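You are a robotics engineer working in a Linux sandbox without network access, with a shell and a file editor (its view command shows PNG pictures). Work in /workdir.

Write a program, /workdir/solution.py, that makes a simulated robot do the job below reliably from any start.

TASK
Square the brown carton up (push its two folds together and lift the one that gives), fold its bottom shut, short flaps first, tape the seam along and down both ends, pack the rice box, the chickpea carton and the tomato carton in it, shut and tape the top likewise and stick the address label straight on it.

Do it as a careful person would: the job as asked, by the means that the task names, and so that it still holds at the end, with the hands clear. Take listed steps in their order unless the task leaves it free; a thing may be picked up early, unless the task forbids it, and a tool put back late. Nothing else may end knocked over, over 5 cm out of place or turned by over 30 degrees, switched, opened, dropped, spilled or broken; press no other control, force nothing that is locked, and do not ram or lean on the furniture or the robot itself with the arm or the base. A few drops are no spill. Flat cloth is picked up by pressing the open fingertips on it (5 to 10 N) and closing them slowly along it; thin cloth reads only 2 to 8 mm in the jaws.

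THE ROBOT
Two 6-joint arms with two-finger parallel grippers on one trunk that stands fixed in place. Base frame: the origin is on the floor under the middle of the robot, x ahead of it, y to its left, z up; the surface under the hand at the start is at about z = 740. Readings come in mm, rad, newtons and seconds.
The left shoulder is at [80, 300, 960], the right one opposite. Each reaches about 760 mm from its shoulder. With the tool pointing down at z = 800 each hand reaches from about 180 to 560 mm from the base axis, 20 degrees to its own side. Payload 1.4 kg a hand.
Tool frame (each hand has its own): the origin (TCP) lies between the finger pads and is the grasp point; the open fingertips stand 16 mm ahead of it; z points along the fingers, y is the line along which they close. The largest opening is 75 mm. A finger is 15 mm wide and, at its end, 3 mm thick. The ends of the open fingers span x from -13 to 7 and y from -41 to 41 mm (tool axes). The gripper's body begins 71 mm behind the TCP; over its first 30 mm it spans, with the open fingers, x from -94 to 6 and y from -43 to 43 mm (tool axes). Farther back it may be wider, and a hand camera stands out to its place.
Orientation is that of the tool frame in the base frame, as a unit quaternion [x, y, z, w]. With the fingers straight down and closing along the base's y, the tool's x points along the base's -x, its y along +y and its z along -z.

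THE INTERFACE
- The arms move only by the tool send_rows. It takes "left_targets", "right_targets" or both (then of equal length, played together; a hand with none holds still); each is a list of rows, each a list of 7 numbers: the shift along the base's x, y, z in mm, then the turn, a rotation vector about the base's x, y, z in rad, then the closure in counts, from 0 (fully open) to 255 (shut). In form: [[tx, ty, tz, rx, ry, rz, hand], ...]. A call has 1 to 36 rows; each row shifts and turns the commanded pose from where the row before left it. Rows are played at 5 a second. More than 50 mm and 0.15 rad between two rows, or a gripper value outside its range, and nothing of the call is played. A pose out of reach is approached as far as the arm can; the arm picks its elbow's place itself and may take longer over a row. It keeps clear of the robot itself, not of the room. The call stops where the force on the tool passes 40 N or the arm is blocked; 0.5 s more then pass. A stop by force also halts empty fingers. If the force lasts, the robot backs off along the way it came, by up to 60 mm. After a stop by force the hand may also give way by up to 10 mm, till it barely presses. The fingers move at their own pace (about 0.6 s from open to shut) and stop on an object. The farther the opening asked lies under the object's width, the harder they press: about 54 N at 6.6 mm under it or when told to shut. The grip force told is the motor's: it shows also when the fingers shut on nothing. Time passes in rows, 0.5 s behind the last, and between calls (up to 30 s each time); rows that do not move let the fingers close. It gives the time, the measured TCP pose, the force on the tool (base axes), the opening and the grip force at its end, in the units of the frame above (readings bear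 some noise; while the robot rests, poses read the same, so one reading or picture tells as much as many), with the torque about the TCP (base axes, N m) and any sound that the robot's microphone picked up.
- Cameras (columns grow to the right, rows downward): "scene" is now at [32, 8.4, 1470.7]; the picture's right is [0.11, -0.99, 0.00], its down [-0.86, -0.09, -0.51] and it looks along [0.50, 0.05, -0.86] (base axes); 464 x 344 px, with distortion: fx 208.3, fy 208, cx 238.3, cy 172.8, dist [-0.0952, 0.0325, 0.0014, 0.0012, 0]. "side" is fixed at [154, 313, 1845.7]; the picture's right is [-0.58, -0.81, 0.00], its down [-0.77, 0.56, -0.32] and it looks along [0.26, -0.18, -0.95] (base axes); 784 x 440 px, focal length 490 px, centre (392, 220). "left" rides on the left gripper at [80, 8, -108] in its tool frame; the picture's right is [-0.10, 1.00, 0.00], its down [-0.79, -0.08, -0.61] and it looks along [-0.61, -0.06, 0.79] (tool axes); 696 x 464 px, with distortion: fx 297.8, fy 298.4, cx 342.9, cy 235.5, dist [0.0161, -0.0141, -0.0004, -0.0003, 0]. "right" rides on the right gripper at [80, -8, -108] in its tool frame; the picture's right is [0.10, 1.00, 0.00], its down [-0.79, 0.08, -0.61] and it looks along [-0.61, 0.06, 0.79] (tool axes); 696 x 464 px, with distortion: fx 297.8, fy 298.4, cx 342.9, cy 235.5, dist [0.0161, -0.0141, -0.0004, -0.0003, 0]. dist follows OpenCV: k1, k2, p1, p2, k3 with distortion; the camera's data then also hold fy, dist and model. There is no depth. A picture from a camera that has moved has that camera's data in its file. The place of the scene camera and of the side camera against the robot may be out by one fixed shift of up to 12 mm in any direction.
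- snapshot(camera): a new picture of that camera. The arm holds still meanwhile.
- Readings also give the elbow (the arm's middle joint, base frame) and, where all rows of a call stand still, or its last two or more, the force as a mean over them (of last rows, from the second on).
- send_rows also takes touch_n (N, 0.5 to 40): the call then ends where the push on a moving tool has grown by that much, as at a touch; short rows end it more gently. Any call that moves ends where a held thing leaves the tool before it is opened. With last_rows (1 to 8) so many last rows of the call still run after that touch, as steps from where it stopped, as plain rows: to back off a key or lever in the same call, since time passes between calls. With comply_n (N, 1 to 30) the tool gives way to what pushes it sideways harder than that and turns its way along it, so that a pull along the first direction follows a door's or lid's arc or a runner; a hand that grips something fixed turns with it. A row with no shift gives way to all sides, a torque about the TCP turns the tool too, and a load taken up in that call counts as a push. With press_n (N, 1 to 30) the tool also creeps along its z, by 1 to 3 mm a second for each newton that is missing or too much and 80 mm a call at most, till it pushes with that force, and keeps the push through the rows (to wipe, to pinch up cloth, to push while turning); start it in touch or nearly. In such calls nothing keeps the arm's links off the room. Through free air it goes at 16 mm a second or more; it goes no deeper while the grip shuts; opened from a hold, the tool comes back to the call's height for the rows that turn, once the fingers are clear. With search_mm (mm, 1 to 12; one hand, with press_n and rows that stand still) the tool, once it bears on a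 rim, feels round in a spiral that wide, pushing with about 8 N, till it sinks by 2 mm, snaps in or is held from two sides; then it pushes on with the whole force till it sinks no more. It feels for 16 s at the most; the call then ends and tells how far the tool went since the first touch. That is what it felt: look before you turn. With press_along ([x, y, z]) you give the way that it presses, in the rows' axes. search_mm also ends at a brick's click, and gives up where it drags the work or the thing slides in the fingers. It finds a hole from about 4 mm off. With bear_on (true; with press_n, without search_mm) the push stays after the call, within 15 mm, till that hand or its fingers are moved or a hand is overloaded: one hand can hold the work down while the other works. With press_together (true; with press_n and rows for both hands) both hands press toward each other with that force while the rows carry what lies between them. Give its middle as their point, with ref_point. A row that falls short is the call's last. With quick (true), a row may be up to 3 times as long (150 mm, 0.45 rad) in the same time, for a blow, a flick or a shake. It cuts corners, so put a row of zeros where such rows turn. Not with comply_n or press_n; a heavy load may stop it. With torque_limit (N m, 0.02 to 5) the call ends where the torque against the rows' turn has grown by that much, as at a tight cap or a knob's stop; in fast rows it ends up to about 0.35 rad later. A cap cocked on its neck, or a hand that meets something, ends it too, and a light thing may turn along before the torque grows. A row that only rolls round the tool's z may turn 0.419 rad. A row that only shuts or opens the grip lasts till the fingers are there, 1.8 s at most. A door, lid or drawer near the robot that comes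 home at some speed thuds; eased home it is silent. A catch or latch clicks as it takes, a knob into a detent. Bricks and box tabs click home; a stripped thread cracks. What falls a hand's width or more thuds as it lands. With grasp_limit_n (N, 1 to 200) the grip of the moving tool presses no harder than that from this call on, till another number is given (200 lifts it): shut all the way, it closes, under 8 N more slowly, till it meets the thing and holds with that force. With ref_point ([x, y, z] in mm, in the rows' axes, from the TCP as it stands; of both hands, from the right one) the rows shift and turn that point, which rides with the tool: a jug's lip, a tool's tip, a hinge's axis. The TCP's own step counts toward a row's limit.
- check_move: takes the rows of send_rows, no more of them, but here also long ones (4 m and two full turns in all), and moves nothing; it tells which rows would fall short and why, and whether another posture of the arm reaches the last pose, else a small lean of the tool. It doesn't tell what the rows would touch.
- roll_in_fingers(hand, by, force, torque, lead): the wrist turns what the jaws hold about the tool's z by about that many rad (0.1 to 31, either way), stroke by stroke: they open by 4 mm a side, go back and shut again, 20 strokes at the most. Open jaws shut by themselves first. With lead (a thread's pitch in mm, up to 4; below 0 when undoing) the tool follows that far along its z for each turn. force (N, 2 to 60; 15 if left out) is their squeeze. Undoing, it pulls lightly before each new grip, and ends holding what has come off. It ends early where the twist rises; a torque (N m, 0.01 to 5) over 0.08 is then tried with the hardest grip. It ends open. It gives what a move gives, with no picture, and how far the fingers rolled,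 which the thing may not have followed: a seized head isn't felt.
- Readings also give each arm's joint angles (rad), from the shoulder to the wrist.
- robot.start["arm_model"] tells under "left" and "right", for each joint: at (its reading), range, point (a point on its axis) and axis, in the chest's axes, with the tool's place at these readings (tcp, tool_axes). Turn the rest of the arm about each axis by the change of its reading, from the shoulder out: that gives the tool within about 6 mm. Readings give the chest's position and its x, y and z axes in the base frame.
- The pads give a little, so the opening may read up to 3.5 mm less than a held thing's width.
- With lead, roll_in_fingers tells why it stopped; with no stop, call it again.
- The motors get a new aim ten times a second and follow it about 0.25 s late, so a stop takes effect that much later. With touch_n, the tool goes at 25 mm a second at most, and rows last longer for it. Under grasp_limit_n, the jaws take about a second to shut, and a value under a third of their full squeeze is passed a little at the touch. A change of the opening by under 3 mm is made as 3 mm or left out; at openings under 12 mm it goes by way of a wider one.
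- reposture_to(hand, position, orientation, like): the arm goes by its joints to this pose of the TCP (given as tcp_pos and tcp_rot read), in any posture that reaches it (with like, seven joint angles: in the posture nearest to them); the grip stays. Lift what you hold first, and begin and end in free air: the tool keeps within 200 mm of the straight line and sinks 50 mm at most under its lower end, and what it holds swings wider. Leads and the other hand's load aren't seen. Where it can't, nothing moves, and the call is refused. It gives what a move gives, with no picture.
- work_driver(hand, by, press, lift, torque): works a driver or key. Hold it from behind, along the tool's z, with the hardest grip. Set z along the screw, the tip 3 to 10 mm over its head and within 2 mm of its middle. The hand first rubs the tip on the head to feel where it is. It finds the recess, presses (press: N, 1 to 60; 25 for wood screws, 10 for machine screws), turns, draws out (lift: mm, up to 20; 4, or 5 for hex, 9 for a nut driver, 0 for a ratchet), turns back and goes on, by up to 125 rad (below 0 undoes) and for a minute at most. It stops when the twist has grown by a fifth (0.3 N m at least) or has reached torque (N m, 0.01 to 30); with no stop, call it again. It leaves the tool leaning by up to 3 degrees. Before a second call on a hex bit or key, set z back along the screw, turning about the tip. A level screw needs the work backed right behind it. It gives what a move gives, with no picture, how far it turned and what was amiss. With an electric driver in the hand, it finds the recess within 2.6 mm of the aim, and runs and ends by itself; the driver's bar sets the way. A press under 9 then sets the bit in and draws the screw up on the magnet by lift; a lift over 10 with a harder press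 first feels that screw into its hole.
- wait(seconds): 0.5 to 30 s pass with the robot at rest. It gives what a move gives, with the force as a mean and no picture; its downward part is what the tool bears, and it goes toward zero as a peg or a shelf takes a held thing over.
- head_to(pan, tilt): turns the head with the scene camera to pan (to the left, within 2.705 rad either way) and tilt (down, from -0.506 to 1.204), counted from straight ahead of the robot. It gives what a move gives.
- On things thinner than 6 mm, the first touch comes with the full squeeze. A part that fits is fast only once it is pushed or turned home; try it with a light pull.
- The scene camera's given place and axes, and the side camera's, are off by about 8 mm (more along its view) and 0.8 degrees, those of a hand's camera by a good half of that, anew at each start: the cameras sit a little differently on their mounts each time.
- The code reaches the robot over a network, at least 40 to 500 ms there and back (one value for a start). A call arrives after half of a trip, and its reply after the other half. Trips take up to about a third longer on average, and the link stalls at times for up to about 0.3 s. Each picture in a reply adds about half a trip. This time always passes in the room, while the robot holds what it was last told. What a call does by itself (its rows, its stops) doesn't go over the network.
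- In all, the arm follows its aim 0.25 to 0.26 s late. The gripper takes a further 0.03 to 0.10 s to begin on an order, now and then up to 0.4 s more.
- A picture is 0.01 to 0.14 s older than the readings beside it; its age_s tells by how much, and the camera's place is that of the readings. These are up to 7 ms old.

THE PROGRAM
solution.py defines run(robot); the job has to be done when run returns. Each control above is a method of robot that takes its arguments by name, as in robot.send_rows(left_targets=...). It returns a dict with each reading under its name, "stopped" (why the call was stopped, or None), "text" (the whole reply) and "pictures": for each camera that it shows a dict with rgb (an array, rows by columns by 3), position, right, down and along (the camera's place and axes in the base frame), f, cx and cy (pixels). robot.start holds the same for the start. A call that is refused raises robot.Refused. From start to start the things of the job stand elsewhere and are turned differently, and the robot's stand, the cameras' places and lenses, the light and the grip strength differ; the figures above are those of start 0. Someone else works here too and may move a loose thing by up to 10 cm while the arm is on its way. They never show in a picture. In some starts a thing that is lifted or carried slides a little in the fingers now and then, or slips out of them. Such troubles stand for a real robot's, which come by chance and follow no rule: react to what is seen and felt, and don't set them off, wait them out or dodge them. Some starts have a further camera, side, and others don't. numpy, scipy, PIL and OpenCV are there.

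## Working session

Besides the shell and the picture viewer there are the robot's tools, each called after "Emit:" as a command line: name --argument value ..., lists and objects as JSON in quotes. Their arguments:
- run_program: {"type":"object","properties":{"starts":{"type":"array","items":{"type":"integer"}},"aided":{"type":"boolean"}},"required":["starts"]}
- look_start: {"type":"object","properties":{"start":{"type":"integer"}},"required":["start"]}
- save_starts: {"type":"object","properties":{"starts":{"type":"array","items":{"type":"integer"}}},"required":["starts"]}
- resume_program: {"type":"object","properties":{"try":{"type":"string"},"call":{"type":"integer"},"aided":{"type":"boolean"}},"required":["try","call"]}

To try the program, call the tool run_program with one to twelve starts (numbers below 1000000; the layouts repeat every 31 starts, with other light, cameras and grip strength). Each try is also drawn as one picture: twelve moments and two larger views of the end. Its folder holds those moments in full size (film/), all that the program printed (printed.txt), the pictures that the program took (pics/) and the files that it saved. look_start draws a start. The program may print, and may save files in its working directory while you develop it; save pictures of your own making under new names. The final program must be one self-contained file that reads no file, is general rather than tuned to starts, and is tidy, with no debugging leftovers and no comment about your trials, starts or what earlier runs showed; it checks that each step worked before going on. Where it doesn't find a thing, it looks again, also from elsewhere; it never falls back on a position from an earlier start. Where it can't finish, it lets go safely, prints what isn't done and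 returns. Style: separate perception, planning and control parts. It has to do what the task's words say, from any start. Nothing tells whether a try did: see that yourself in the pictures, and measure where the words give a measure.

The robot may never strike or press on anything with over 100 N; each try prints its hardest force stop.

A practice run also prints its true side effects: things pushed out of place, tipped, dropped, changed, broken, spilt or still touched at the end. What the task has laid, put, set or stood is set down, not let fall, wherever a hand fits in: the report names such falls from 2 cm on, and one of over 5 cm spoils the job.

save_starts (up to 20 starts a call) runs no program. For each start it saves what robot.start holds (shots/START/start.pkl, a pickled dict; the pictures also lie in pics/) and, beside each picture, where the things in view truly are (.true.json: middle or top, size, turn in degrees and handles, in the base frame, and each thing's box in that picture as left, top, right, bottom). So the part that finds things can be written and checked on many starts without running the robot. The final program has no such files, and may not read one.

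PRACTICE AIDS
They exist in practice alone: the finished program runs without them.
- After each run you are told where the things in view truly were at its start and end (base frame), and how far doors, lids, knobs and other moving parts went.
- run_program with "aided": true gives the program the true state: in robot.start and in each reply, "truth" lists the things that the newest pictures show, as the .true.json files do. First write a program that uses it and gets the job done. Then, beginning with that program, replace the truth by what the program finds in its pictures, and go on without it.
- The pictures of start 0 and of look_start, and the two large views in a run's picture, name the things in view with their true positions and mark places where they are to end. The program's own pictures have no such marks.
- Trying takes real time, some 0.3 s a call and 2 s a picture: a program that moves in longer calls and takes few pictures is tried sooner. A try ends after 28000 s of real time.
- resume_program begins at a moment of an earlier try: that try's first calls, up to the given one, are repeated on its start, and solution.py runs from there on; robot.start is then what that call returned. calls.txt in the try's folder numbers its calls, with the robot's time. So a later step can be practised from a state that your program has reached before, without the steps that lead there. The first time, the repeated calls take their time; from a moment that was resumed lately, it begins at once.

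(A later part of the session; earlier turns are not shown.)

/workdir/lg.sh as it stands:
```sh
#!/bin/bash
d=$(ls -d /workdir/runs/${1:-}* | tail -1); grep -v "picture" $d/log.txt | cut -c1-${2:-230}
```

```bash
cd /workdir; ./lg.sh
```

```text
 86 t115.9 | l [466 134 858] e[4.7 3.9 -3. ] r[1 0 2] F[-2 11 -1] o75.0 | r [489 -119 850] e[11.2 -8. -2.6] r[-1 0 -4] F[2 -10  0] o74.7 
      10 tips [478.6 124.  852.2] [ 505.2 -112.6  844.5] [('l', [482.0, 128.0, 852.0], 91.5), ('r', [508.0, -114.0, 844.0], 91.5)]
 88 t117.6 | l [466 134 866] e[5.6 4.4 -2. ] r[1 0 2] F[0 9 0] o75.0 | r [489 -119 851] e[10.4 -7.8 -4.5] r[-1 0 -4] F[3 -10 -1] o74.7 
      20 tips [479.5 124.  861.8] [ 504.3 -112.2  843.7] [('l', [482.0, 128.0, 861.0], 94.3), ('r', [507.0, -114.0, 843.0], 94.3)]
 90 t119.4 | l [466 133 875] e[4.9 4.1 -2.9] r[1 0 2] F[0 9 0] o75.0 | r [489 -119 852] e[10.6 -8.9 -5.3] r[-1 1 -4] F[2 -9 -1] o74.7 
      30 tips [478.8 122.8 869.6] [ 504.4 -113.3  844. ] [('l', [482.0, 127.0, 869.0], 95.9), ('r', [507.0, -114.0, 844.0], 95.8)]
 92 t121.0 | l [467 131 884] e[4.1 4.4 -2.8] r[0 0 2] F[-1 10 0] o75.0 | r [489 -119 853] e[10.9 -8.4 -5.6] r[-1 1 -4] F[3 -10 -2] o74.7 
      40 tips [478.2 121.8 878.4] [ 504.8 -112.9  844.7] [('l', [481.0, 126.0, 878.0], 97.8), ('r', [507.0, -114.0, 844.0], 97.8)]
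 94 t122.8 | l [467 129 897] e[4.6 4.2 -1.3] r[0 -1 1] F[-1 11 -1] o75.0 | r [489 -119 854] e[11.3 -8.3 -6.8] r[-2 1 -4] F[2 -10 -3] o74.7 
      55 tips [478.9 118.9 892.9] [ 505.2 -112.7  845.1] [('l', [481.0, 123.0, 893.0], 101.3), ('r', [508.0, -114.0, 844.0], 101.3)]
 96 t124.7 | l [467 125 909] e[3.9 4.4 1.3] r[0 -1 1] F[-1 10 0] o75.0 | r [489 -119 856] e[11.1 -8.7 -7.2] r[-2 1 -4] F[1 -9 -3] o74.7 
      70 tips [478.6 115.4 908.2] [ 504.9 -113.2  846.3] [('l', [481.0, 120.0, 908.0], 104.4), ('r', [508.0, -114.0, 846.0], 104.4)]
 98 t126.6 | l [468 120 922] e[3.5 4.2 3.1] r[0 -1 1] F[-2 10 2] o75.0 | r [489 -120 857] e[12.7 -8. -8.7] r[-2 2 -5] F[2 -10 -4] o74.7 
      85 tips [478.6 110.6 922.5] [ 506.6 -112.7  846.3] [('l', [481.0, 115.0, 923.0], 107.8), ('r', [509.0, -114.0, 846.0], 107.8)]
```

```bash
cd /workdir; ls; ls runs | tail -30
```

```text
__pycache__
dev.py
dry.py
e.py
exp_head.py
kin.py
lg.sh
lib.py
mk.sh
pics
runs
shots
show.py
solution.py
src
start0
t1.py
t2.py
t3.py
t4.py
t5.py
t6.py
tools_mont.py
v
003_start0
004_start0
005_start0
006_start25
007_start4
008_start11
009_start11
010_start11
011_start11
012_start11
013_start11
014_start11
015_start11
016_start11
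017_start11
018_start11
019_start11
020_start11
021_start11
022_start11
023_start11
```

```bash
cd /workdir; cat src/00_base.py src/05_camera.py src/10_shapes.py src/20_control.py
```

```text
import numpy as np
import cv2
from scipy.spatial.transform import Rotation as Rot

HANDS = ("left", "right")
SIDE = {"left": 1.0, "right": -1.0}
EX, EY, EZ = np.eye(3)
TABLE = 740.0


def vec(*a):
    return np.array(a, float)


def unit(v):
    v = np.asarray(v, float)
    return v / np.linalg.norm(v)


def turn(axis, deg):
    """Rotation matrix about an axis."""
    return Rot.from_rotvec(unit(axis) * np.radians(deg)).as_matrix()


def frame(z, y):
    """Tool orientation with the fingers along z, closing as nearly as can be along y."""
    z = unit(z)
    y = unit(np.asarray(y, float) - z * np.dot(y, z))
    return np.column_stack([np.cross(y, z), y, z])


def frame_zx(z, x):
    """Tool orientation with the fingers along z and the camera's side towards x."""
    return frame(z, np.cross(z, x))


def rotvec(R):
    return Rot.from_matrix(R).as_rotvec()


def wrap(deg, period=360.0):
    return (deg + period / 2) % period - period / 2


class ArmModel:
    """Closed-form kinematics of one arm, elbow up."""
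    RANGE = np.array([[-2.583, 2.583], [-1.536, 2.059], [0.035, 3.054],
                      [-1.536, 1.536], [0.035, 3.107], [-2.059, 2.059]])
    UPPER, FORE, BEND = 264.0, float(np.hypot(245.0, 60.0)), float(np.arctan2(60.0, 245.0))
    SPRING = np.array([330.0, 330.0, 330.0, 13.5, 13.3, 9.5])  # N m per rad

    def __init__(self, hand):
        self.base = vec(60.0, 300.0 * SIDE[hand], 960.0)

    def solve(self, p, R):
        """Joint angles, least distance to a joint's end (rad; below 0: out of reach), link points."""
        x, z = R[:, 0], R[:, 2]
        wrist = p - 166.3 * z - 44.0 * x
        d = wrist - self.base
        q1 = np.arctan2(d[1], d[0])
        r, t = vec(np.cos(q1), np.sin(q1), 0), vec(-np.sin(q1), np.cos(q1), 0)
        pitch = np.arctan2(z @ r, z[2]) % (2 * np.pi)
        a = np.sin(pitch) * r + np.cos(pitch) * EZ
        q5 = np.pi / 2 + np.arcsin(np.clip(z @ t, -1, 1))
        x0 = np.cross(t, a)
        q6 = np.arctan2(np.cross(x0, x) @ z, x0 @ x)
        j4 = wrist - 74.0 * a
        shoulder = self.base + 20.0 * r
        e = j4 - shoulder
        dist = np.linalg.norm(e)
        c = (dist ** 2 - self.UPPER ** 2 - self.FORE ** 2) / (2 * self.UPPER * self.FORE)
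        bend = np.arccos(np.clip(c, -1, 1))
        q2 = np.arctan2(e @ r, e[2]) - np.arctan2(self.FORE * np.sin(bend), self.UPPER + self.FORE * np.cos(bend))
        q3 = bend + self.BEND
        q = vec(q1, q2, q3, pitch - q2 - q3, q5, q6)
        margin = min(np.min(q - self.RANGE[:, 0]), np.min(self.RANGE[:, 1] - q),
                     (self.UPPER + self.FORE - 3 - dist) / 100.0)
        elbow = shoulder + self.UPPER * (np.sin(q2) * r + np.cos(q2) * EZ)
        return q, margin, (shoulder, elbow, j4, wrist)

    def margin(self, p, R):
        return self.solve(p, R)[1]

    def place(self, q):
        """The tool pose at these joint angles."""
        r, t = vec(np.cos(q[0]), np.sin(q[0]), 0), vec(-np.sin(q[0]), np.cos(q[0]), 0)
        along = lambda angle: np.sin(angle) * r + np.cos(angle) * EZ
        a = along(q[1] + q[2] + q[3])
        wrist = self.base + 20 * r + self.UPPER * along(q[1]) + self.FORE * along(q[1] + q[2] - self.BEND) + 74 * a
        z = np.sin(q[4]) * a - np.cos(q[4]) * t
        x = turn(z, np.degrees(q[5])) @ np.cross(t, a)
        return wrist + 166.3 * z + 44 * x, frame_zx(z, x)

    def pushing(self, p, R, force, local=(0, 0, 0), torque=(0, 0, 0)):
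        """The pose to command so that the tool, at (p, R), exerts a force at a point of its frame."""
        q = self.solve(p, R)[0]
        p0, R0 = self.place(q)
        load = np.zeros(6)
        for i, step in enumerate(np.eye(6) * 1e-5):
            p1, R1 = self.place(q + step)
            load[i] = ((p1 - p0 + (R1 - R0) @ local) @ force / 1000 + rotvec(R1 @ R0.T) @ torque) / 1e-5
        return self.place(q + load / self.SPRING)

    def by_joints(self, start, end, n=None):
        """Poses on the straight line in joint space."""
        q0, q1 = (np.clip(self.solve(*pose)[0], self.RANGE[:, 0], self.RANGE[:, 1]) for pose in (start, end))
        n = n or int(np.abs(q1 - q0).max() / 0.11) + 1
        return [self.place(q0 + (q1 - q0) * k / n) for k in range(1, n)] + [end]


# ---------------------------------------------------------------- perception: cameras

class View:
    """One picture with its camera's place and lens."""

    def __init__(self, pic):
        self.rgb = np.ascontiguousarray(pic["rgb"])
        self.origin = np.array(pic["position"], float)
        self.axes = Rot.from_matrix(np.column_stack([pic["right"], pic["down"], pic["along"]])).as_matrix()
        self.K = np.array([[pic["f"], 0, pic["cx"]], [0, pic.get("fy", pic["f"]), pic["cy"]], [0, 0, 1.0]])
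        self.dist = np.array(pic.get("dist", np.zeros(5)), float)

    def project(self, points):
        """Pixels of base-frame points (any leading shape)."""
        c = (np.asarray(points, float) - self.origin) @ self.axes
        depth = np.maximum(c[..., 2], 1e-3)
        x, y = np.clip(c[..., 0] / depth, -2.2, 2.2), np.clip(c[..., 1] / depth, -2.2, 2.2)
        k1, k2, p1, p2, k3 = self.dist
        r2 = x * x + y * y
        gain = 1 + r2 * (k1 + r2 * (k2 + r2 * k3))
        u = x * gain + 2 * p1 * x * y + p2 * (r2 + 2 * x * x)
        v = y * gain + p1 * (r2 + 2 * y * y) + 2 * p2 * x * y
        return np.stack([self.K[0, 0] * u + self.K[0, 2], self.K[1, 1] * v + self.K[1, 2]], -1)

    def rays(self, pixels):
        pixels = np.asarray(pixels, float)
        n = cv2.undistortPoints(pixels.reshape(-1, 1, 2), self.K, self.dist).reshape(-1, 2)
        return (np.column_stack([n, np.ones(len(n))]) @ self.axes.T).reshape(pixels.shape[:-1] + (3,))

    def on_plane(self, pixels, height, normal=EZ):
        """Where the pixels' rays meet the plane normal . p = height."""
        d = self.rays(pixels)
        return self.origin + d * ((height - self.origin @ normal) / (d @ normal))[..., None]

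    def sample(self, points, image=None):
        """The picture's values at a grid of base-frame points."""
        uv = self.project(points).astype(np.float32)
        return cv2.remap(self.rgb if image is None else image, uv[..., 0], uv[..., 1], cv2.INTER_LINEAR)


def grid(origin, row_step, column_step, rows, columns):
    r, c = np.mgrid[:rows, :columns]
    return np.asarray(origin, float) + r[..., None] * row_step + c[..., None] * column_step


# ---------------------------------------------------------------- planning: shapes and clearance

class Box:
    """An oriented box."""

    def __init__(self, centre, size, axes):
        self.centre, self.half = np.array(centre, float), np.array(size, float) / 2
        self.axes = turn(EZ, axes) if np.isscalar(axes) else axes

    def distance(self, points):
        d = np.abs((points - self.centre) @ self.axes) - self.half
        return np.linalg.norm(np.maximum(d, 0), axis=-1) + np.minimum(d.max(-1), 0)

    def corners(self):
        signs = np.array([[x, y, z] for x in (-1, 1) for y in (-1, 1) for z in (-1, 1)])
        return self.centre + (signs * self.half) @ self.axes.T


# Spheres (x, y, z, radius) in the tool frame; a finger's y counts outward from its pad.
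FINGER = np.array([[1, 1.5, 14, 2], [-7, 2, 8, 2.5], [1, 4, 2, 5], [-15, 3, -3, 4], [-2, 7, -12, 8],
                   [-22, 6, -14, 7], [-5, 11, -28, 11], [-26, 11, -30, 11], [-46, 9, -33, 10], [-66, 9, -43, 10],
                   [-84, 9, -47, 9], [-6, 13, -45, 12], [-30, 13, -46, 12], [-55, 13, -48, 11]], float)
PALM = np.array([[x, y, -65, 13] for x in (-7, -32, -56, -81) for y in (-30, 0, 30)]
                + [[-44, 0, z, 29] for z in (-95, -120, -145, -166)] + [[-80, 0, -88, 17]]
                + [[x, 0, -116, 9] for x in (0, 20, 40, 60)] + [[85, 0, -113, 19]], float)


def hand_spheres(model, p, R, opening, arm=True):
    """Centres and radii of spheres that fill a hand at a pose, and its wrist and forearm."""
    outer = FINGER + vec(0, opening / 2, 0, 0)
    local = np.vstack([outer, outer * vec(1, -1, 1, 1), PALM])
    centres, radii = p + local[:, :3] @ R.T, local[:, 3]
    if not arm:
        return centres, radii
    _, elbow, j4, wrist = model.solve(p, R)[2]
    across = unit(np.cross(EZ, wrist - model.base))
    back = np.cross(unit(wrist - j4), across)
    links = [wrist + 45 * back, wrist + 68 * back, (wrist + j4) / 2 + 35 * back, j4] + \
            [j4 + (elbow - j4) * k for k in (0.2, 0.4, 0.6, 0.8, 1.0)]
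    return np.vstack([centres, links]), np.concatenate([radii, [33, 33, 30, 42, 42, 42, 42, 45, 48]])


def clearance(spheres, boxes):
    centres, radii = spheres
    return min([np.min(b.distance(centres) - radii) for b in boxes] + [1e3])


def gap_between(one, other):
    d = np.linalg.norm(one[0][:, None] - other[0][None], axis=-1)
    return np.min(d - one[1][:, None] - other[1][None])


def tool_at(R, local, point):
    """The tool pose that puts a point of the tool frame at a point of the base frame."""
    return np.asarray(point, float) - R @ np.asarray(local, float), R


# ---------------------------------------------------------------- control

class Failure(Exception):
    """A step that could not be finished."""


class Hands:
    """Plays pose paths on both arms and keeps track of the commanded poses."""

    def __init__(self, robot):
        self.robot = robot
        self.read = robot.start
        self.model = {h: ArmModel(h) for h in HANDS}
        self.aim = {h: self.pose(h) for h in HANDS}
        self.closure = {h: 0 if self.opening(h) > 70 else 255 for h in HANDS}
        self.short = False

    def pose(self, hand):
        return (np.array(self.read[hand + "_tcp_pos"], float),
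                Rot.from_quat(self.read[hand + "_tcp_rot"]).as_matrix())

    def force(self, hand):
        return np.array(self.read[hand + "_ft_force"], float)

    def opening(self, hand):
        return float(self.read[hand + "_opening"])

    def set_opening(self, hand, mm):
        """The opening that the next rows of this hand ask for."""
        self.closure[hand] = int(np.clip(round(255 * (1 - mm / 75.0)), 0, 255))

    def rows(self, paths, speed, spin):
        """Rows for each hand; the hands pass their waypoints together."""
        rows = {h: [] for h in paths}
        at = {h: self.aim[h] for h in paths}
        for k in range(max(len(p) for p in paths.values())):
            steps = {}
            for h, path in paths.items():
                p, R = path[min(k, len(path) - 1)][:2]
                R = at[h][1] if R is None else R
                steps[h] = np.concatenate([p - at[h][0], rotvec(R @ at[h][1].T)])
                at[h] = (np.asarray(p, float), R)
            n = max(max(np.linalg.norm(s[:3]) / min(speed / 5, 48), np.linalg.norm(s[3:]) / min(spin / 5, 0.145))
                    for s in steps.values())
            n = max(1, int(np.ceil(n - 1e-6)))
            for h, s in steps.items():
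                rows[h] += [s / n] * n
        return rows

    def play(self, paths, speed=200.0, spin=0.7, rest=0, **options):
        """Moves the hands through lists of (position, orientation). True if it went all the way."""
        rows = self.rows(paths, speed, spin)
        for h in rows:
            rows[h] += [np.zeros(6)] * rest
        count = len(next(iter(rows.values())))
        for first in range(0, count, 36):
            part = {h: r[first:first + 36] for h, r in rows.items()}
            self.read = self.robot.send_rows(**options, **{
                h + "_targets": [[float(x) for x in row] + [self.closure[h]] for row in r] for h, r in part.items()})
            self.short = "out of reach" in self.read["text"]
            ended = bool(self.read["stopped"]) or self.short
            for h, r in part.items():
                if ended or "press_n" in options or "comply_n" in options:
                    self.aim[h] = self.pose(h)
                else:
                    p, R = self.aim[h]
                    for row in r:
                        p, R = p + row[:3], Rot.from_rotvec(row[3:]).as_matrix() @ R
                    self.aim[h] = (p, R)
            self.trace(part)  # DEV
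            if ended:
                return False
        return True

    def go(self, hand, p, R=None, **options):
        return self.play({hand: [(np.asarray(p, float), R)]}, **options)

    def travel(self, targets, speed=240.0, **options):
        """Takes the hands to their poses along straight lines in joint space."""
        n = max(len(self.model[h].by_joints(self.aim[h], pose)) for h, pose in targets.items())
        return self.play({h: self.model[h].by_joints(self.aim[h], pose, n) for h, pose in targets.items()},
                         speed=speed, **options)

    def shift(self, hand, d, **options):
        return self.go(hand, self.aim[hand][0] + d, **options)

    def grip(self, hand, mm, **options):
        """Opens or shuts the fingers where they are; gives the opening."""
        self.set_opening(hand, mm)
        self.shift(hand, np.zeros(3), **options)
        return self.opening(hand)

    def picture(self, camera):
        reply = self.robot.snapshot(camera=camera)
        self.seen(camera, reply)  # DEV
        return reply["pictures"][camera]
```

```bash
cd /workdir; cat dev.py e.py mk.sh lg.sh dry.py show.py lib.py
```

```text
# ---- development hooks
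import pickle, os, sys
np.set_printoptions(precision=1, suppress=True, linewidth=200)
DEV = dict(n=0, truth={}, log=[])
_LOG = None
_print = print
def print(*a, **k):
    global _LOG
    if _LOG is None: _LOG = open('log.txt', 'w')
    _print(*a, **k, file=_LOG, flush=True)
def _trace(s, part):
    DEV['n'] += 1
    o = s.read
    extra = [l for l in o['text'].split('\n') if not l.startswith(('stops so far', 'clock', 'left_', 'right_', 'chest', 'head pan')) and 'joints allow' not in l]
    out = '%3d t%5.1f' % (DEV['n'], o['clock'])
    for h in part:
        p, R = s.pose(h)
        out += ' | %s %s e%s r%s F%s o%.1f' % (h[0], np.round(s.aim[h][0]).astype(int), p - s.aim[h][0], np.round(np.degrees(rotvec(R @ s.aim[h][1].T))).astype(int), np.round(s.force(h)).astype(int), s.opening(h))
    print(out.replace('  ', ' ').replace('[ ', '['), _short(' ; '.join(extra))[:300])
    DEV['log'].append((DEV['n'], {k: v for k, v in o.items() if k not in ('pictures', 'text')}, dict(s.aim), dict(s.closure)))
    pickle.dump(DEV['log'], open('reads.pkl', 'wb'))
def _seen(s, camera, reply):
    DEV['n'] += 1
    for t in reply.get('truth', []) or []:
        DEV['truth'][t['name']] = t
    DEV['last_truth'] = {t['name']: t for t in reply.get('truth', []) or []}
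    pic = reply['pictures'][camera]
    cv2.imwrite('p%03d_%s.jpg' % (DEV['n'], camera), pic['rgb'][:, :, ::-1] if camera in ('scene', 'side') else pic['rgb'][::-1, ::-1, ::-1], [1, 92])
    pickle.dump(dict(pic=pic, truth=DEV['last_truth'], read={k: v for k, v in s.read.items() if k not in ('pictures', 'text', 'arm_model')}), open('p%03d_%s.pkl' % (DEV['n'], camera), 'wb'))
    print('%3d picture %s' % (DEV['n'], camera))
Hands.trace = _trace
Hands.seen = _seen
def camR(along, right=(0, 1, 0)):
    return frame(along, right) @ frame([-0.61, 0, 0.79], [0, 1, 0]).T
def look(H, h, target, along, dist, right=(0, 1, 0)):
    R = camR(along, right); c = np.array(target) - unit(along) * dist
    p = c - R @ vec(80, 0, -108)
    if H.model[h].margin(p, R) < 0: print('UNREACH look', p, H.model[h].solve(p, R)[0]); return
    H.go(h, p, R); return H.picture(h)
def carton_state(H, cam='side'):
    H.picture(cam)
    T = DEV['last_truth']
    s = ' '.join('%s=%d' % (''.join(w[0] for w in n.split()[2:]), t['now']) for n, t in sorted(T.items()) if 'now' in t)
    for n in ('brown carton inside',) + tuple(DEV.get('watch', ())):
        if n in T: s += ' | %s %s y%d t%s' % (n[-6:], np.array(T[n].get('centre', T[n].get('top'))).astype(int), T[n]['yaw'], T[n].get('tilt', ''))
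    s += ' | ' + ' '.join(str(T[n]) for n in T if 'tape' in n and 'gun' not in n)
    print('    ', s)
    return T
def _short(t):
    import re
    t = re.sub(r'stopped in row (\d+) \((\w)\w+ hand\): the force on the tool changed by as much.*?tool got', r'TOUCH\1\2', t)
    t = t.replace(' (the readings are from after the stop); the commanded pose is now the measured one', '').replace('the force on the tool passed its limit at', 'FORCE')
    return t.replace(' hand out of reach, approached as far as the arm can', ' OUT').replace(' (1 is at the shoulder)', '')

def resume(robot, run, call):
    """Hands with the aims that an earlier try had at that call."""
    import glob
    H = Hands(robot)
    log = pickle.load(open(glob.glob('/workdir/runs/%s*' % run)[0] + '/reads.pkl', 'rb'))
    DEV['log'] = [x for x in log if x[0] <= call]
    e = DEV['log'][-1]
    H.aim = dict(e[2])
    if len(e) > 3: H.closure = dict(e[3])
    DEV['n'] = call
    return H
ROLLER=vec(141.5,-50.5,0)
def gun_grasp(flip,phi,ug,w=-5):
    s,c=np.sin(np.radians(phi)),np.cos(np.radians(phi))
    return vec(ug,-16.7,w),frame(vec(s,0,-c),vec(0,-1 if flip else 1,0))
def gunR(t,nu):
    n=np.radians(nu); u=-t*np.cos(n)+EZ*np.sin(n); w=np.cross(-t,EZ); return np.column_stack([u,np.cross(w,u),w])
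def gun_tool(P,t,nu,g):
    Rg=gunR(t,nu); return P+Rg@(g[0]-ROLLER),Rg@g[1]
def on(c,R,g): return c+R@g[0],R@g[1]
def up(pose,d): return pose[0]+EZ*d,pose[1]
def gun_err(H,g,cam='side'):
    H.picture(cam); t=DEV['last_truth'].get('red tape gun')
    p,R=H.pose('right'); Rg=R@g[1].T; c=p-Rg@g[0]
    print('    gun true',t and (t['centre'],t['yaw'],t['tilt'],t.get('handles')),'read',c,c+Rg@vec(-95,-17,0),[ (n,DEV['last_truth'][n]) for n in DEV['last_truth'] if 'tape' in n and 'gun' not in n])
def look_pose(target,cam,right=None):
    along=unit(np.array(target,float)-cam); R=camR(along,np.cross(EZ,along) if right is None else right)
    return np.array(cam,float)-R@vec(80,0,-108),R
def gun_push(H,P,t,nu,g,F=(0,0,0)):
    p,R=gun_tool(P,t,nu,g); Rg=gunR(t,nu)
    com=P+Rg@(vec(20,0,0)-ROLLER); W=EZ*4.4
    return H.model['right'].pushing(p,R,W+F,(0,0,0),(np.cross(com-p,W)+np.cross(P-p,F))/1000)
def roller(H,g):
    p,R=H.pose('right'); return p+R@g[1].T@(ROLLER-g[0])
TIP=vec(1,0,16)
def clampR(h,p,al):
    # in carton frame: x along seam (to the left), y, z: p measured from +z toward b=cross(x,z)
    s=SIDE[h]; d=np.cross(EX,EZ)*np.sin(np.radians(p))+EZ*np.cos(np.radians(p))
    return frame_zx(-s*EX*np.cos(np.radians(al))+d*np.sin(np.radians(al)),-d)
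def cframe(psi,tip):
    # carton frame: x along the seam at heading psi; tipped forward by tip deg
    return turn(EZ,psi)@turn(EX,tip)
def clamp_pose(H,h,c,Rc,p,al,out=0,F=0):
    s=SIDE[h]; R=Rc@clampR(h,p,al); P=tool_at(R,TIP,c+Rc[:,0]*s*(123+out))
    return H.model[h].pushing(*P,-s*F*Rc[:,0],TIP) if F else P
def tip(H,h): return H.pose(h)[0]+H.pose(h)[1]@TIP
def flaps(H):
    T=carton_state(H)
    for n in ('brown carton','brown carton back wall','brown carton left wall','brown carton right wall'):
        if n in T: print('       ',n[6:],T[n]['centre'],T[n].get('yaw',''),T[n].get('tilt',''),T[n].get('axis',''))
    return T
import itertools
def carry(H,A,B,F=8,lift=40,check=True):
    (c0,ps0,t0),(c1,ps1,t1)=A,B; sel={}
    way=[(c0+(c1-c0)*k+EZ*(lift+(abs(t1-t0)/90*40)*np.sin(np.pi*k)),ps0+(ps1-ps0)*k,t0+(t1-t0)*k) for k in np.linspace(0,1,7)]
    for h in HANDS:
        sel[h]=max((round(min([H.model[h].margin(*clamp_pose(H,h,c,cframe(ps,tp),p-t0,al,o)) for (c,ps,tp),o in [(A,0),(A,30),(B,0),(B,30),(way[3],0)]]+[0.3]),2),-abs(al-25),p,al) for p in range(90,211,10) for al in (15,20,25,30,35))
    print('carry',sel)
    def at(c,psi,tp,out=0,F=0): return {h:clamp_pose(H,h,c,cframe(psi,tp),sel[h][2]-t0,sel[h][3],out,F) for h in HANDS}
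    def run_(seq,**k): H.play({h:[s[h] for s in seq] for h in HANDS},**k)
    for h in HANDS: H.set_opening(h,75)
    P=at(*A,40); H.travel({h:up(P[h],40) for h in HANDS}); run_([P,at(*A,10)],speed=120)
    run_([at(*A,0,3),at(*A,0,F)],speed=40,rest=1)
    if check: flaps(H); print(tip(H,'left'),tip(H,'right'))
    run_([at(*w,0,F) for w in way],speed=100,spin=0.5)
    if check: flaps(H)
    run_([at(c1-EZ*2,ps1,t1,0,F)],speed=40,rest=1)
    run_([at(c1-EZ*2,ps1,t1,0,0),at(*B,25),{h:up(P,40) for h,P in at(*B,40).items()}],speed=60); flaps(H)
def run(robot):
    H=resume(robot,'020',85)
    c=vec(496,8,843); ps=95; a=cframe(ps,0)[:,0]
    for d in (10,20,30,40,55,70,85):
        s=np.sqrt(240**2-d*d); f=unit(a*s+EZ*d)*14; P={}
        for h,off in (('left',EZ*d-a*(240-s)),('right',0*EZ)):
            p,R=clamp_pose(H,h,c+off,cframe(ps,0),110,30); P[h]=[H.model[h].pushing(p,R,-SIDE[h]*f,TIP)]
        H.play(P,speed=30,spin=0.2); H.picture('side'); T=DEV['last_truth']
        print('     ',d,'tips',tip(H,'left'),tip(H,'right'),[(n[13],T[n]['centre'],T[n].get('now')) for n in ('brown carton left wall','brown carton right wall') if n in T])
#!/bin/bash
cd /workdir; cat src/*.py dev.py e.py > solution.py; python3 -m py_compile solution.py
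#!/bin/bash
d=$(ls -d /workdir/runs/${1:-}* | tail -1); grep -v "picture" $d/log.txt | cut -c1-${2:-230}
# kinematic dry run of solution.py
import sys,os,pickle,json,glob,numpy as np
src=open('/workdir/solution.py').read()
os.makedirs('/tmp/dry',exist_ok=True); os.chdir('/tmp/dry')
G={'__name__':'sol'}; exec(compile(src,'solution.py','exec'),G)
Rot=G['Rot']; Box=G['Box']; turn=G['turn']; EZ=G['EZ']; vec=G['vec']
def truth(i):
    T={}
    for f in glob.glob(f'/workdir/shots/{i}/pics/*.true.json'):
        for t in json.load(open(f))['things']: T[t['name']]=t
    return T
class Fake:
    class Refused(Exception): pass
    def __init__(s,i,state=None):
        s.start=pickle.load(open(f'/workdir/shots/{i}/start.pkl','rb')); s.T=truth(i); s.start['truth']=list(s.T.values())
        if state: s.start.update(state)
        for o in os.environ.get('OBS','').split():
            n,v=o.split(':'); v=[float(x) for x in v.split(',')]
            for k,t in s.T.items():
                if n in k: t['centre'][:2]=v[:2]; t['yaw']=v[2]
        s.o={k:v for k,v in s.start.items() if k not in('pictures',)}; s.n=0
        s.M={h:G['ArmModel'](h) for h in G['HANDS']}; T=s.T
        s.obs={n[:4]:Box(T[n]['centre'],T[n]['size'],T[n]['yaw']) for n in('rice box','chickpea carton','tomato carton')}
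        l=T['address label']; Rl=turn(EZ,l['yaw']); s.obs['feeder']=Box(np.array(l['centre'])+Rl[:,1]*26-EZ*38,[120,118,75],l['yaw'])
        if 'red tape gun' in T:
            g=T['red tape gun']; Rg=turn(EZ,g['yaw']); gc=np.array(g['centre'])
            s.obs['roll']=Box(gc+Rg@vec(36,7.5,0),[100,100,58],Rg); s.obs['handle']=Box(gc+Rg@vec(-89,-17,0),[128,24,36],Rg)
        s.obs['table']=Box([800,0,640],[1100,2000,200],0); s.obs['beam']=Box([0,0,835],[260,900,80],0)
    def pose(s,h): return np.array(s.o[h+'_tcp_pos']),Rot.from_quat(s.o[h+'_tcp_rot']).as_matrix()
    def send_rows(s,left_targets=None,right_targets=None,**k):
        s.n+=1; rows={h:r for h,r in(('left',left_targets),('right',right_targets)) if r}; worst={}; s.o['stopped']=None; s.o['text']=''
        for i in range(len(next(iter(rows.values())))):
            sp={}
            for h in G['HANDS']:
                p,R=s.pose(h)
                if h in rows:
                    r=rows[h][i]; assert np.linalg.norm(r[:3])<=50 and np.linalg.norm(r[3:6])<=0.15 or k.get('quick')
                    p=p+r[:3]; R=Rot.from_rotvec(r[3:6]).as_matrix()@R
                    s.o[h+'_opening']=75*(1-r[6]/255)
                sp[h]=G['hand_spheres'](s.M[h],p,R,s.o[h+'_opening'])
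                if h in rows:
                    low=np.min(sp[h][0][:,2]-sp[h][1])-740
                    if 'touch_n' in k and low<0 and r[2]<0: p=p-EZ*low; s.o['stopped']='touch'; sp[h]=G['hand_spheres'](s.M[h],p,R,s.o[h+'_opening'])
                    s.o[h+'_tcp_pos']=list(p); s.o[h+'_tcp_rot']=list(Rot.from_matrix(R).as_quat())
                    q,m,_=s.M[h].solve(p,R)
                    if m<0.03 and m<worst.get(h+' REACH',(9,))[0]: worst[h+' REACH']=(round(m,2),i,np.round(q,2).tolist(),np.round(p).tolist())
                    for n,b in s.obs.items():
                        c=G['clearance'](sp[h],[b])
                        if c<(-1 if n=='table' else 5) and c<worst.get(h+' '+n,(99,))[0]: worst[h+' '+n]=(round(c),i)
            g=G['gap_between'](sp['left'],sp['right'])
            if g<15 and g<worst.get('hands',(99,))[0]: worst['hands']=(round(g),i)
            if s.o['stopped']: break
        s.o['clock']+=0.2*i+0.7
        if worst: print(s.n,str(worst).replace('np.float64',''))
        return dict(s.o)
    def snapshot(s,camera):
        s.n+=1; return dict(truth=list(s.T.values()),pictures={camera:s.start['pictures'][camera]},text='',stopped=None)
    def __getattr__(s,n):
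        def f(**k): s.n+=1; return dict(s.o)
        return f
state=None
if len(sys.argv)>3:
    state=[x for x in pickle.load(open(glob.glob('/workdir/runs/%s*'%sys.argv[2])[0]+'/reads.pkl','rb')) if x[0]<=int(sys.argv[3])][-1][1]
r=Fake(int(sys.argv[1]),state); G['run'](r); print('calls',r.n,'t',r.o['clock'])
import sys,glob,os,re
from tools_mont import *
# usage: show.py run cols scale pattern...
run=sys.argv[1]
d=sorted(glob.glob('/workdir/runs/*'),key=lambda s:s)[-1] if run=='last' else glob.glob('/workdir/runs/%s*'%run)[0]
cols=int(sys.argv[2]); sc=float(sys.argv[3]); fs=[]
for p in sys.argv[4:]:
    if p.isdigit(): fs+=sorted(glob.glob(d+'/p%03d_*.jpg'%int(p)))
    elif re.fullmatch(r'\d+-\d+',p):
        a,b=map(int,p.split('-')); fs+=[f for f in sorted(glob.glob(d+'/p*_*.jpg')) if a<=int(os.path.basename(f)[1:4])<=b]
    else: fs+=sorted(glob.glob(d+'/'+p))
mont(fs,'/workdir/v/a.png',cols,sc,[os.path.basename(f)[:-4] for f in fs]); print(d,len(fs))
import glob,pickle,json,sys,os
for f in sorted(glob.glob('/workdir/src/*.py')): exec(compile(open(f).read(),f,'exec'))
from tools_mont import mont
np.set_printoptions(precision=1,suppress=True,linewidth=200)
def start(i): return pickle.load(open(f'/workdir/shots/{i}/start.pkl','rb'))
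def truth(i):
    T={}
    for f in glob.glob(f'/workdir/shots/{i}/pics/*.true.json'):
        for t in json.load(open(f))['things']: T[t['name']]=t
    return T
def rundir(run): return sorted(glob.glob('/workdir/runs/*'))[-1] if run=='last' else glob.glob('/workdir/runs/%s*'%run)[0]
def pic(run,n): return pickle.load(open(glob.glob(rundir(run)+'/p%03d_*.pkl'%n)[0],'rb'))
def plots(series,cols=3,w=330,h=230,out='/workdir/v/a.png'):
    """series: list of (title, [(x,y),...])"""
    rows=(len(series)+cols-1)//cols; im=np.full((rows*h,cols*w,3),255,np.uint8)
    C=[(200,0,0),(0,0,220),(0,150,0),(0,140,220),(150,0,150),(0,0,0)]
    for k,(t,xs) in enumerate(series):
        X=np.concatenate([x for x,y in xs]);Y=np.concatenate([y for x,y in xs]); x0,x1,y0,y1=X.min(),X.max()+1e-9,Y.min(),Y.max()+1e-9
        ox,oy=(k%cols)*w,(k//cols)*h
        P=lambda x,y:(int(ox+10+(x-x0)/(x1-x0)*(w-20)),int(oy+h-10-(y-y0)/(y1-y0)*(h-35)))
        cv2.rectangle(im,P(x0,y0),P(x1,y1),(180,180,180))
        if x0<0<x1: cv2.line(im,P(0,y0),P(0,y1),(200,200,200))
        if y0<0<y1: cv2.line(im,P(x0,0),P(x1,0),(200,200,200))
        for j,(x,y) in enumerate(xs):
            for u,v in zip(x,y): cv2.circle(im,P(u,v),2,C[j%6],-1)
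        cv2.putText(im,'%s x[%.3g,%.3g] y[%.3g,%.3g]'%(t,x0,x1,y0,y1),(ox+5,oy+15),0,0.42,(0,0,0))
    cv2.imwrite(out,im)
```

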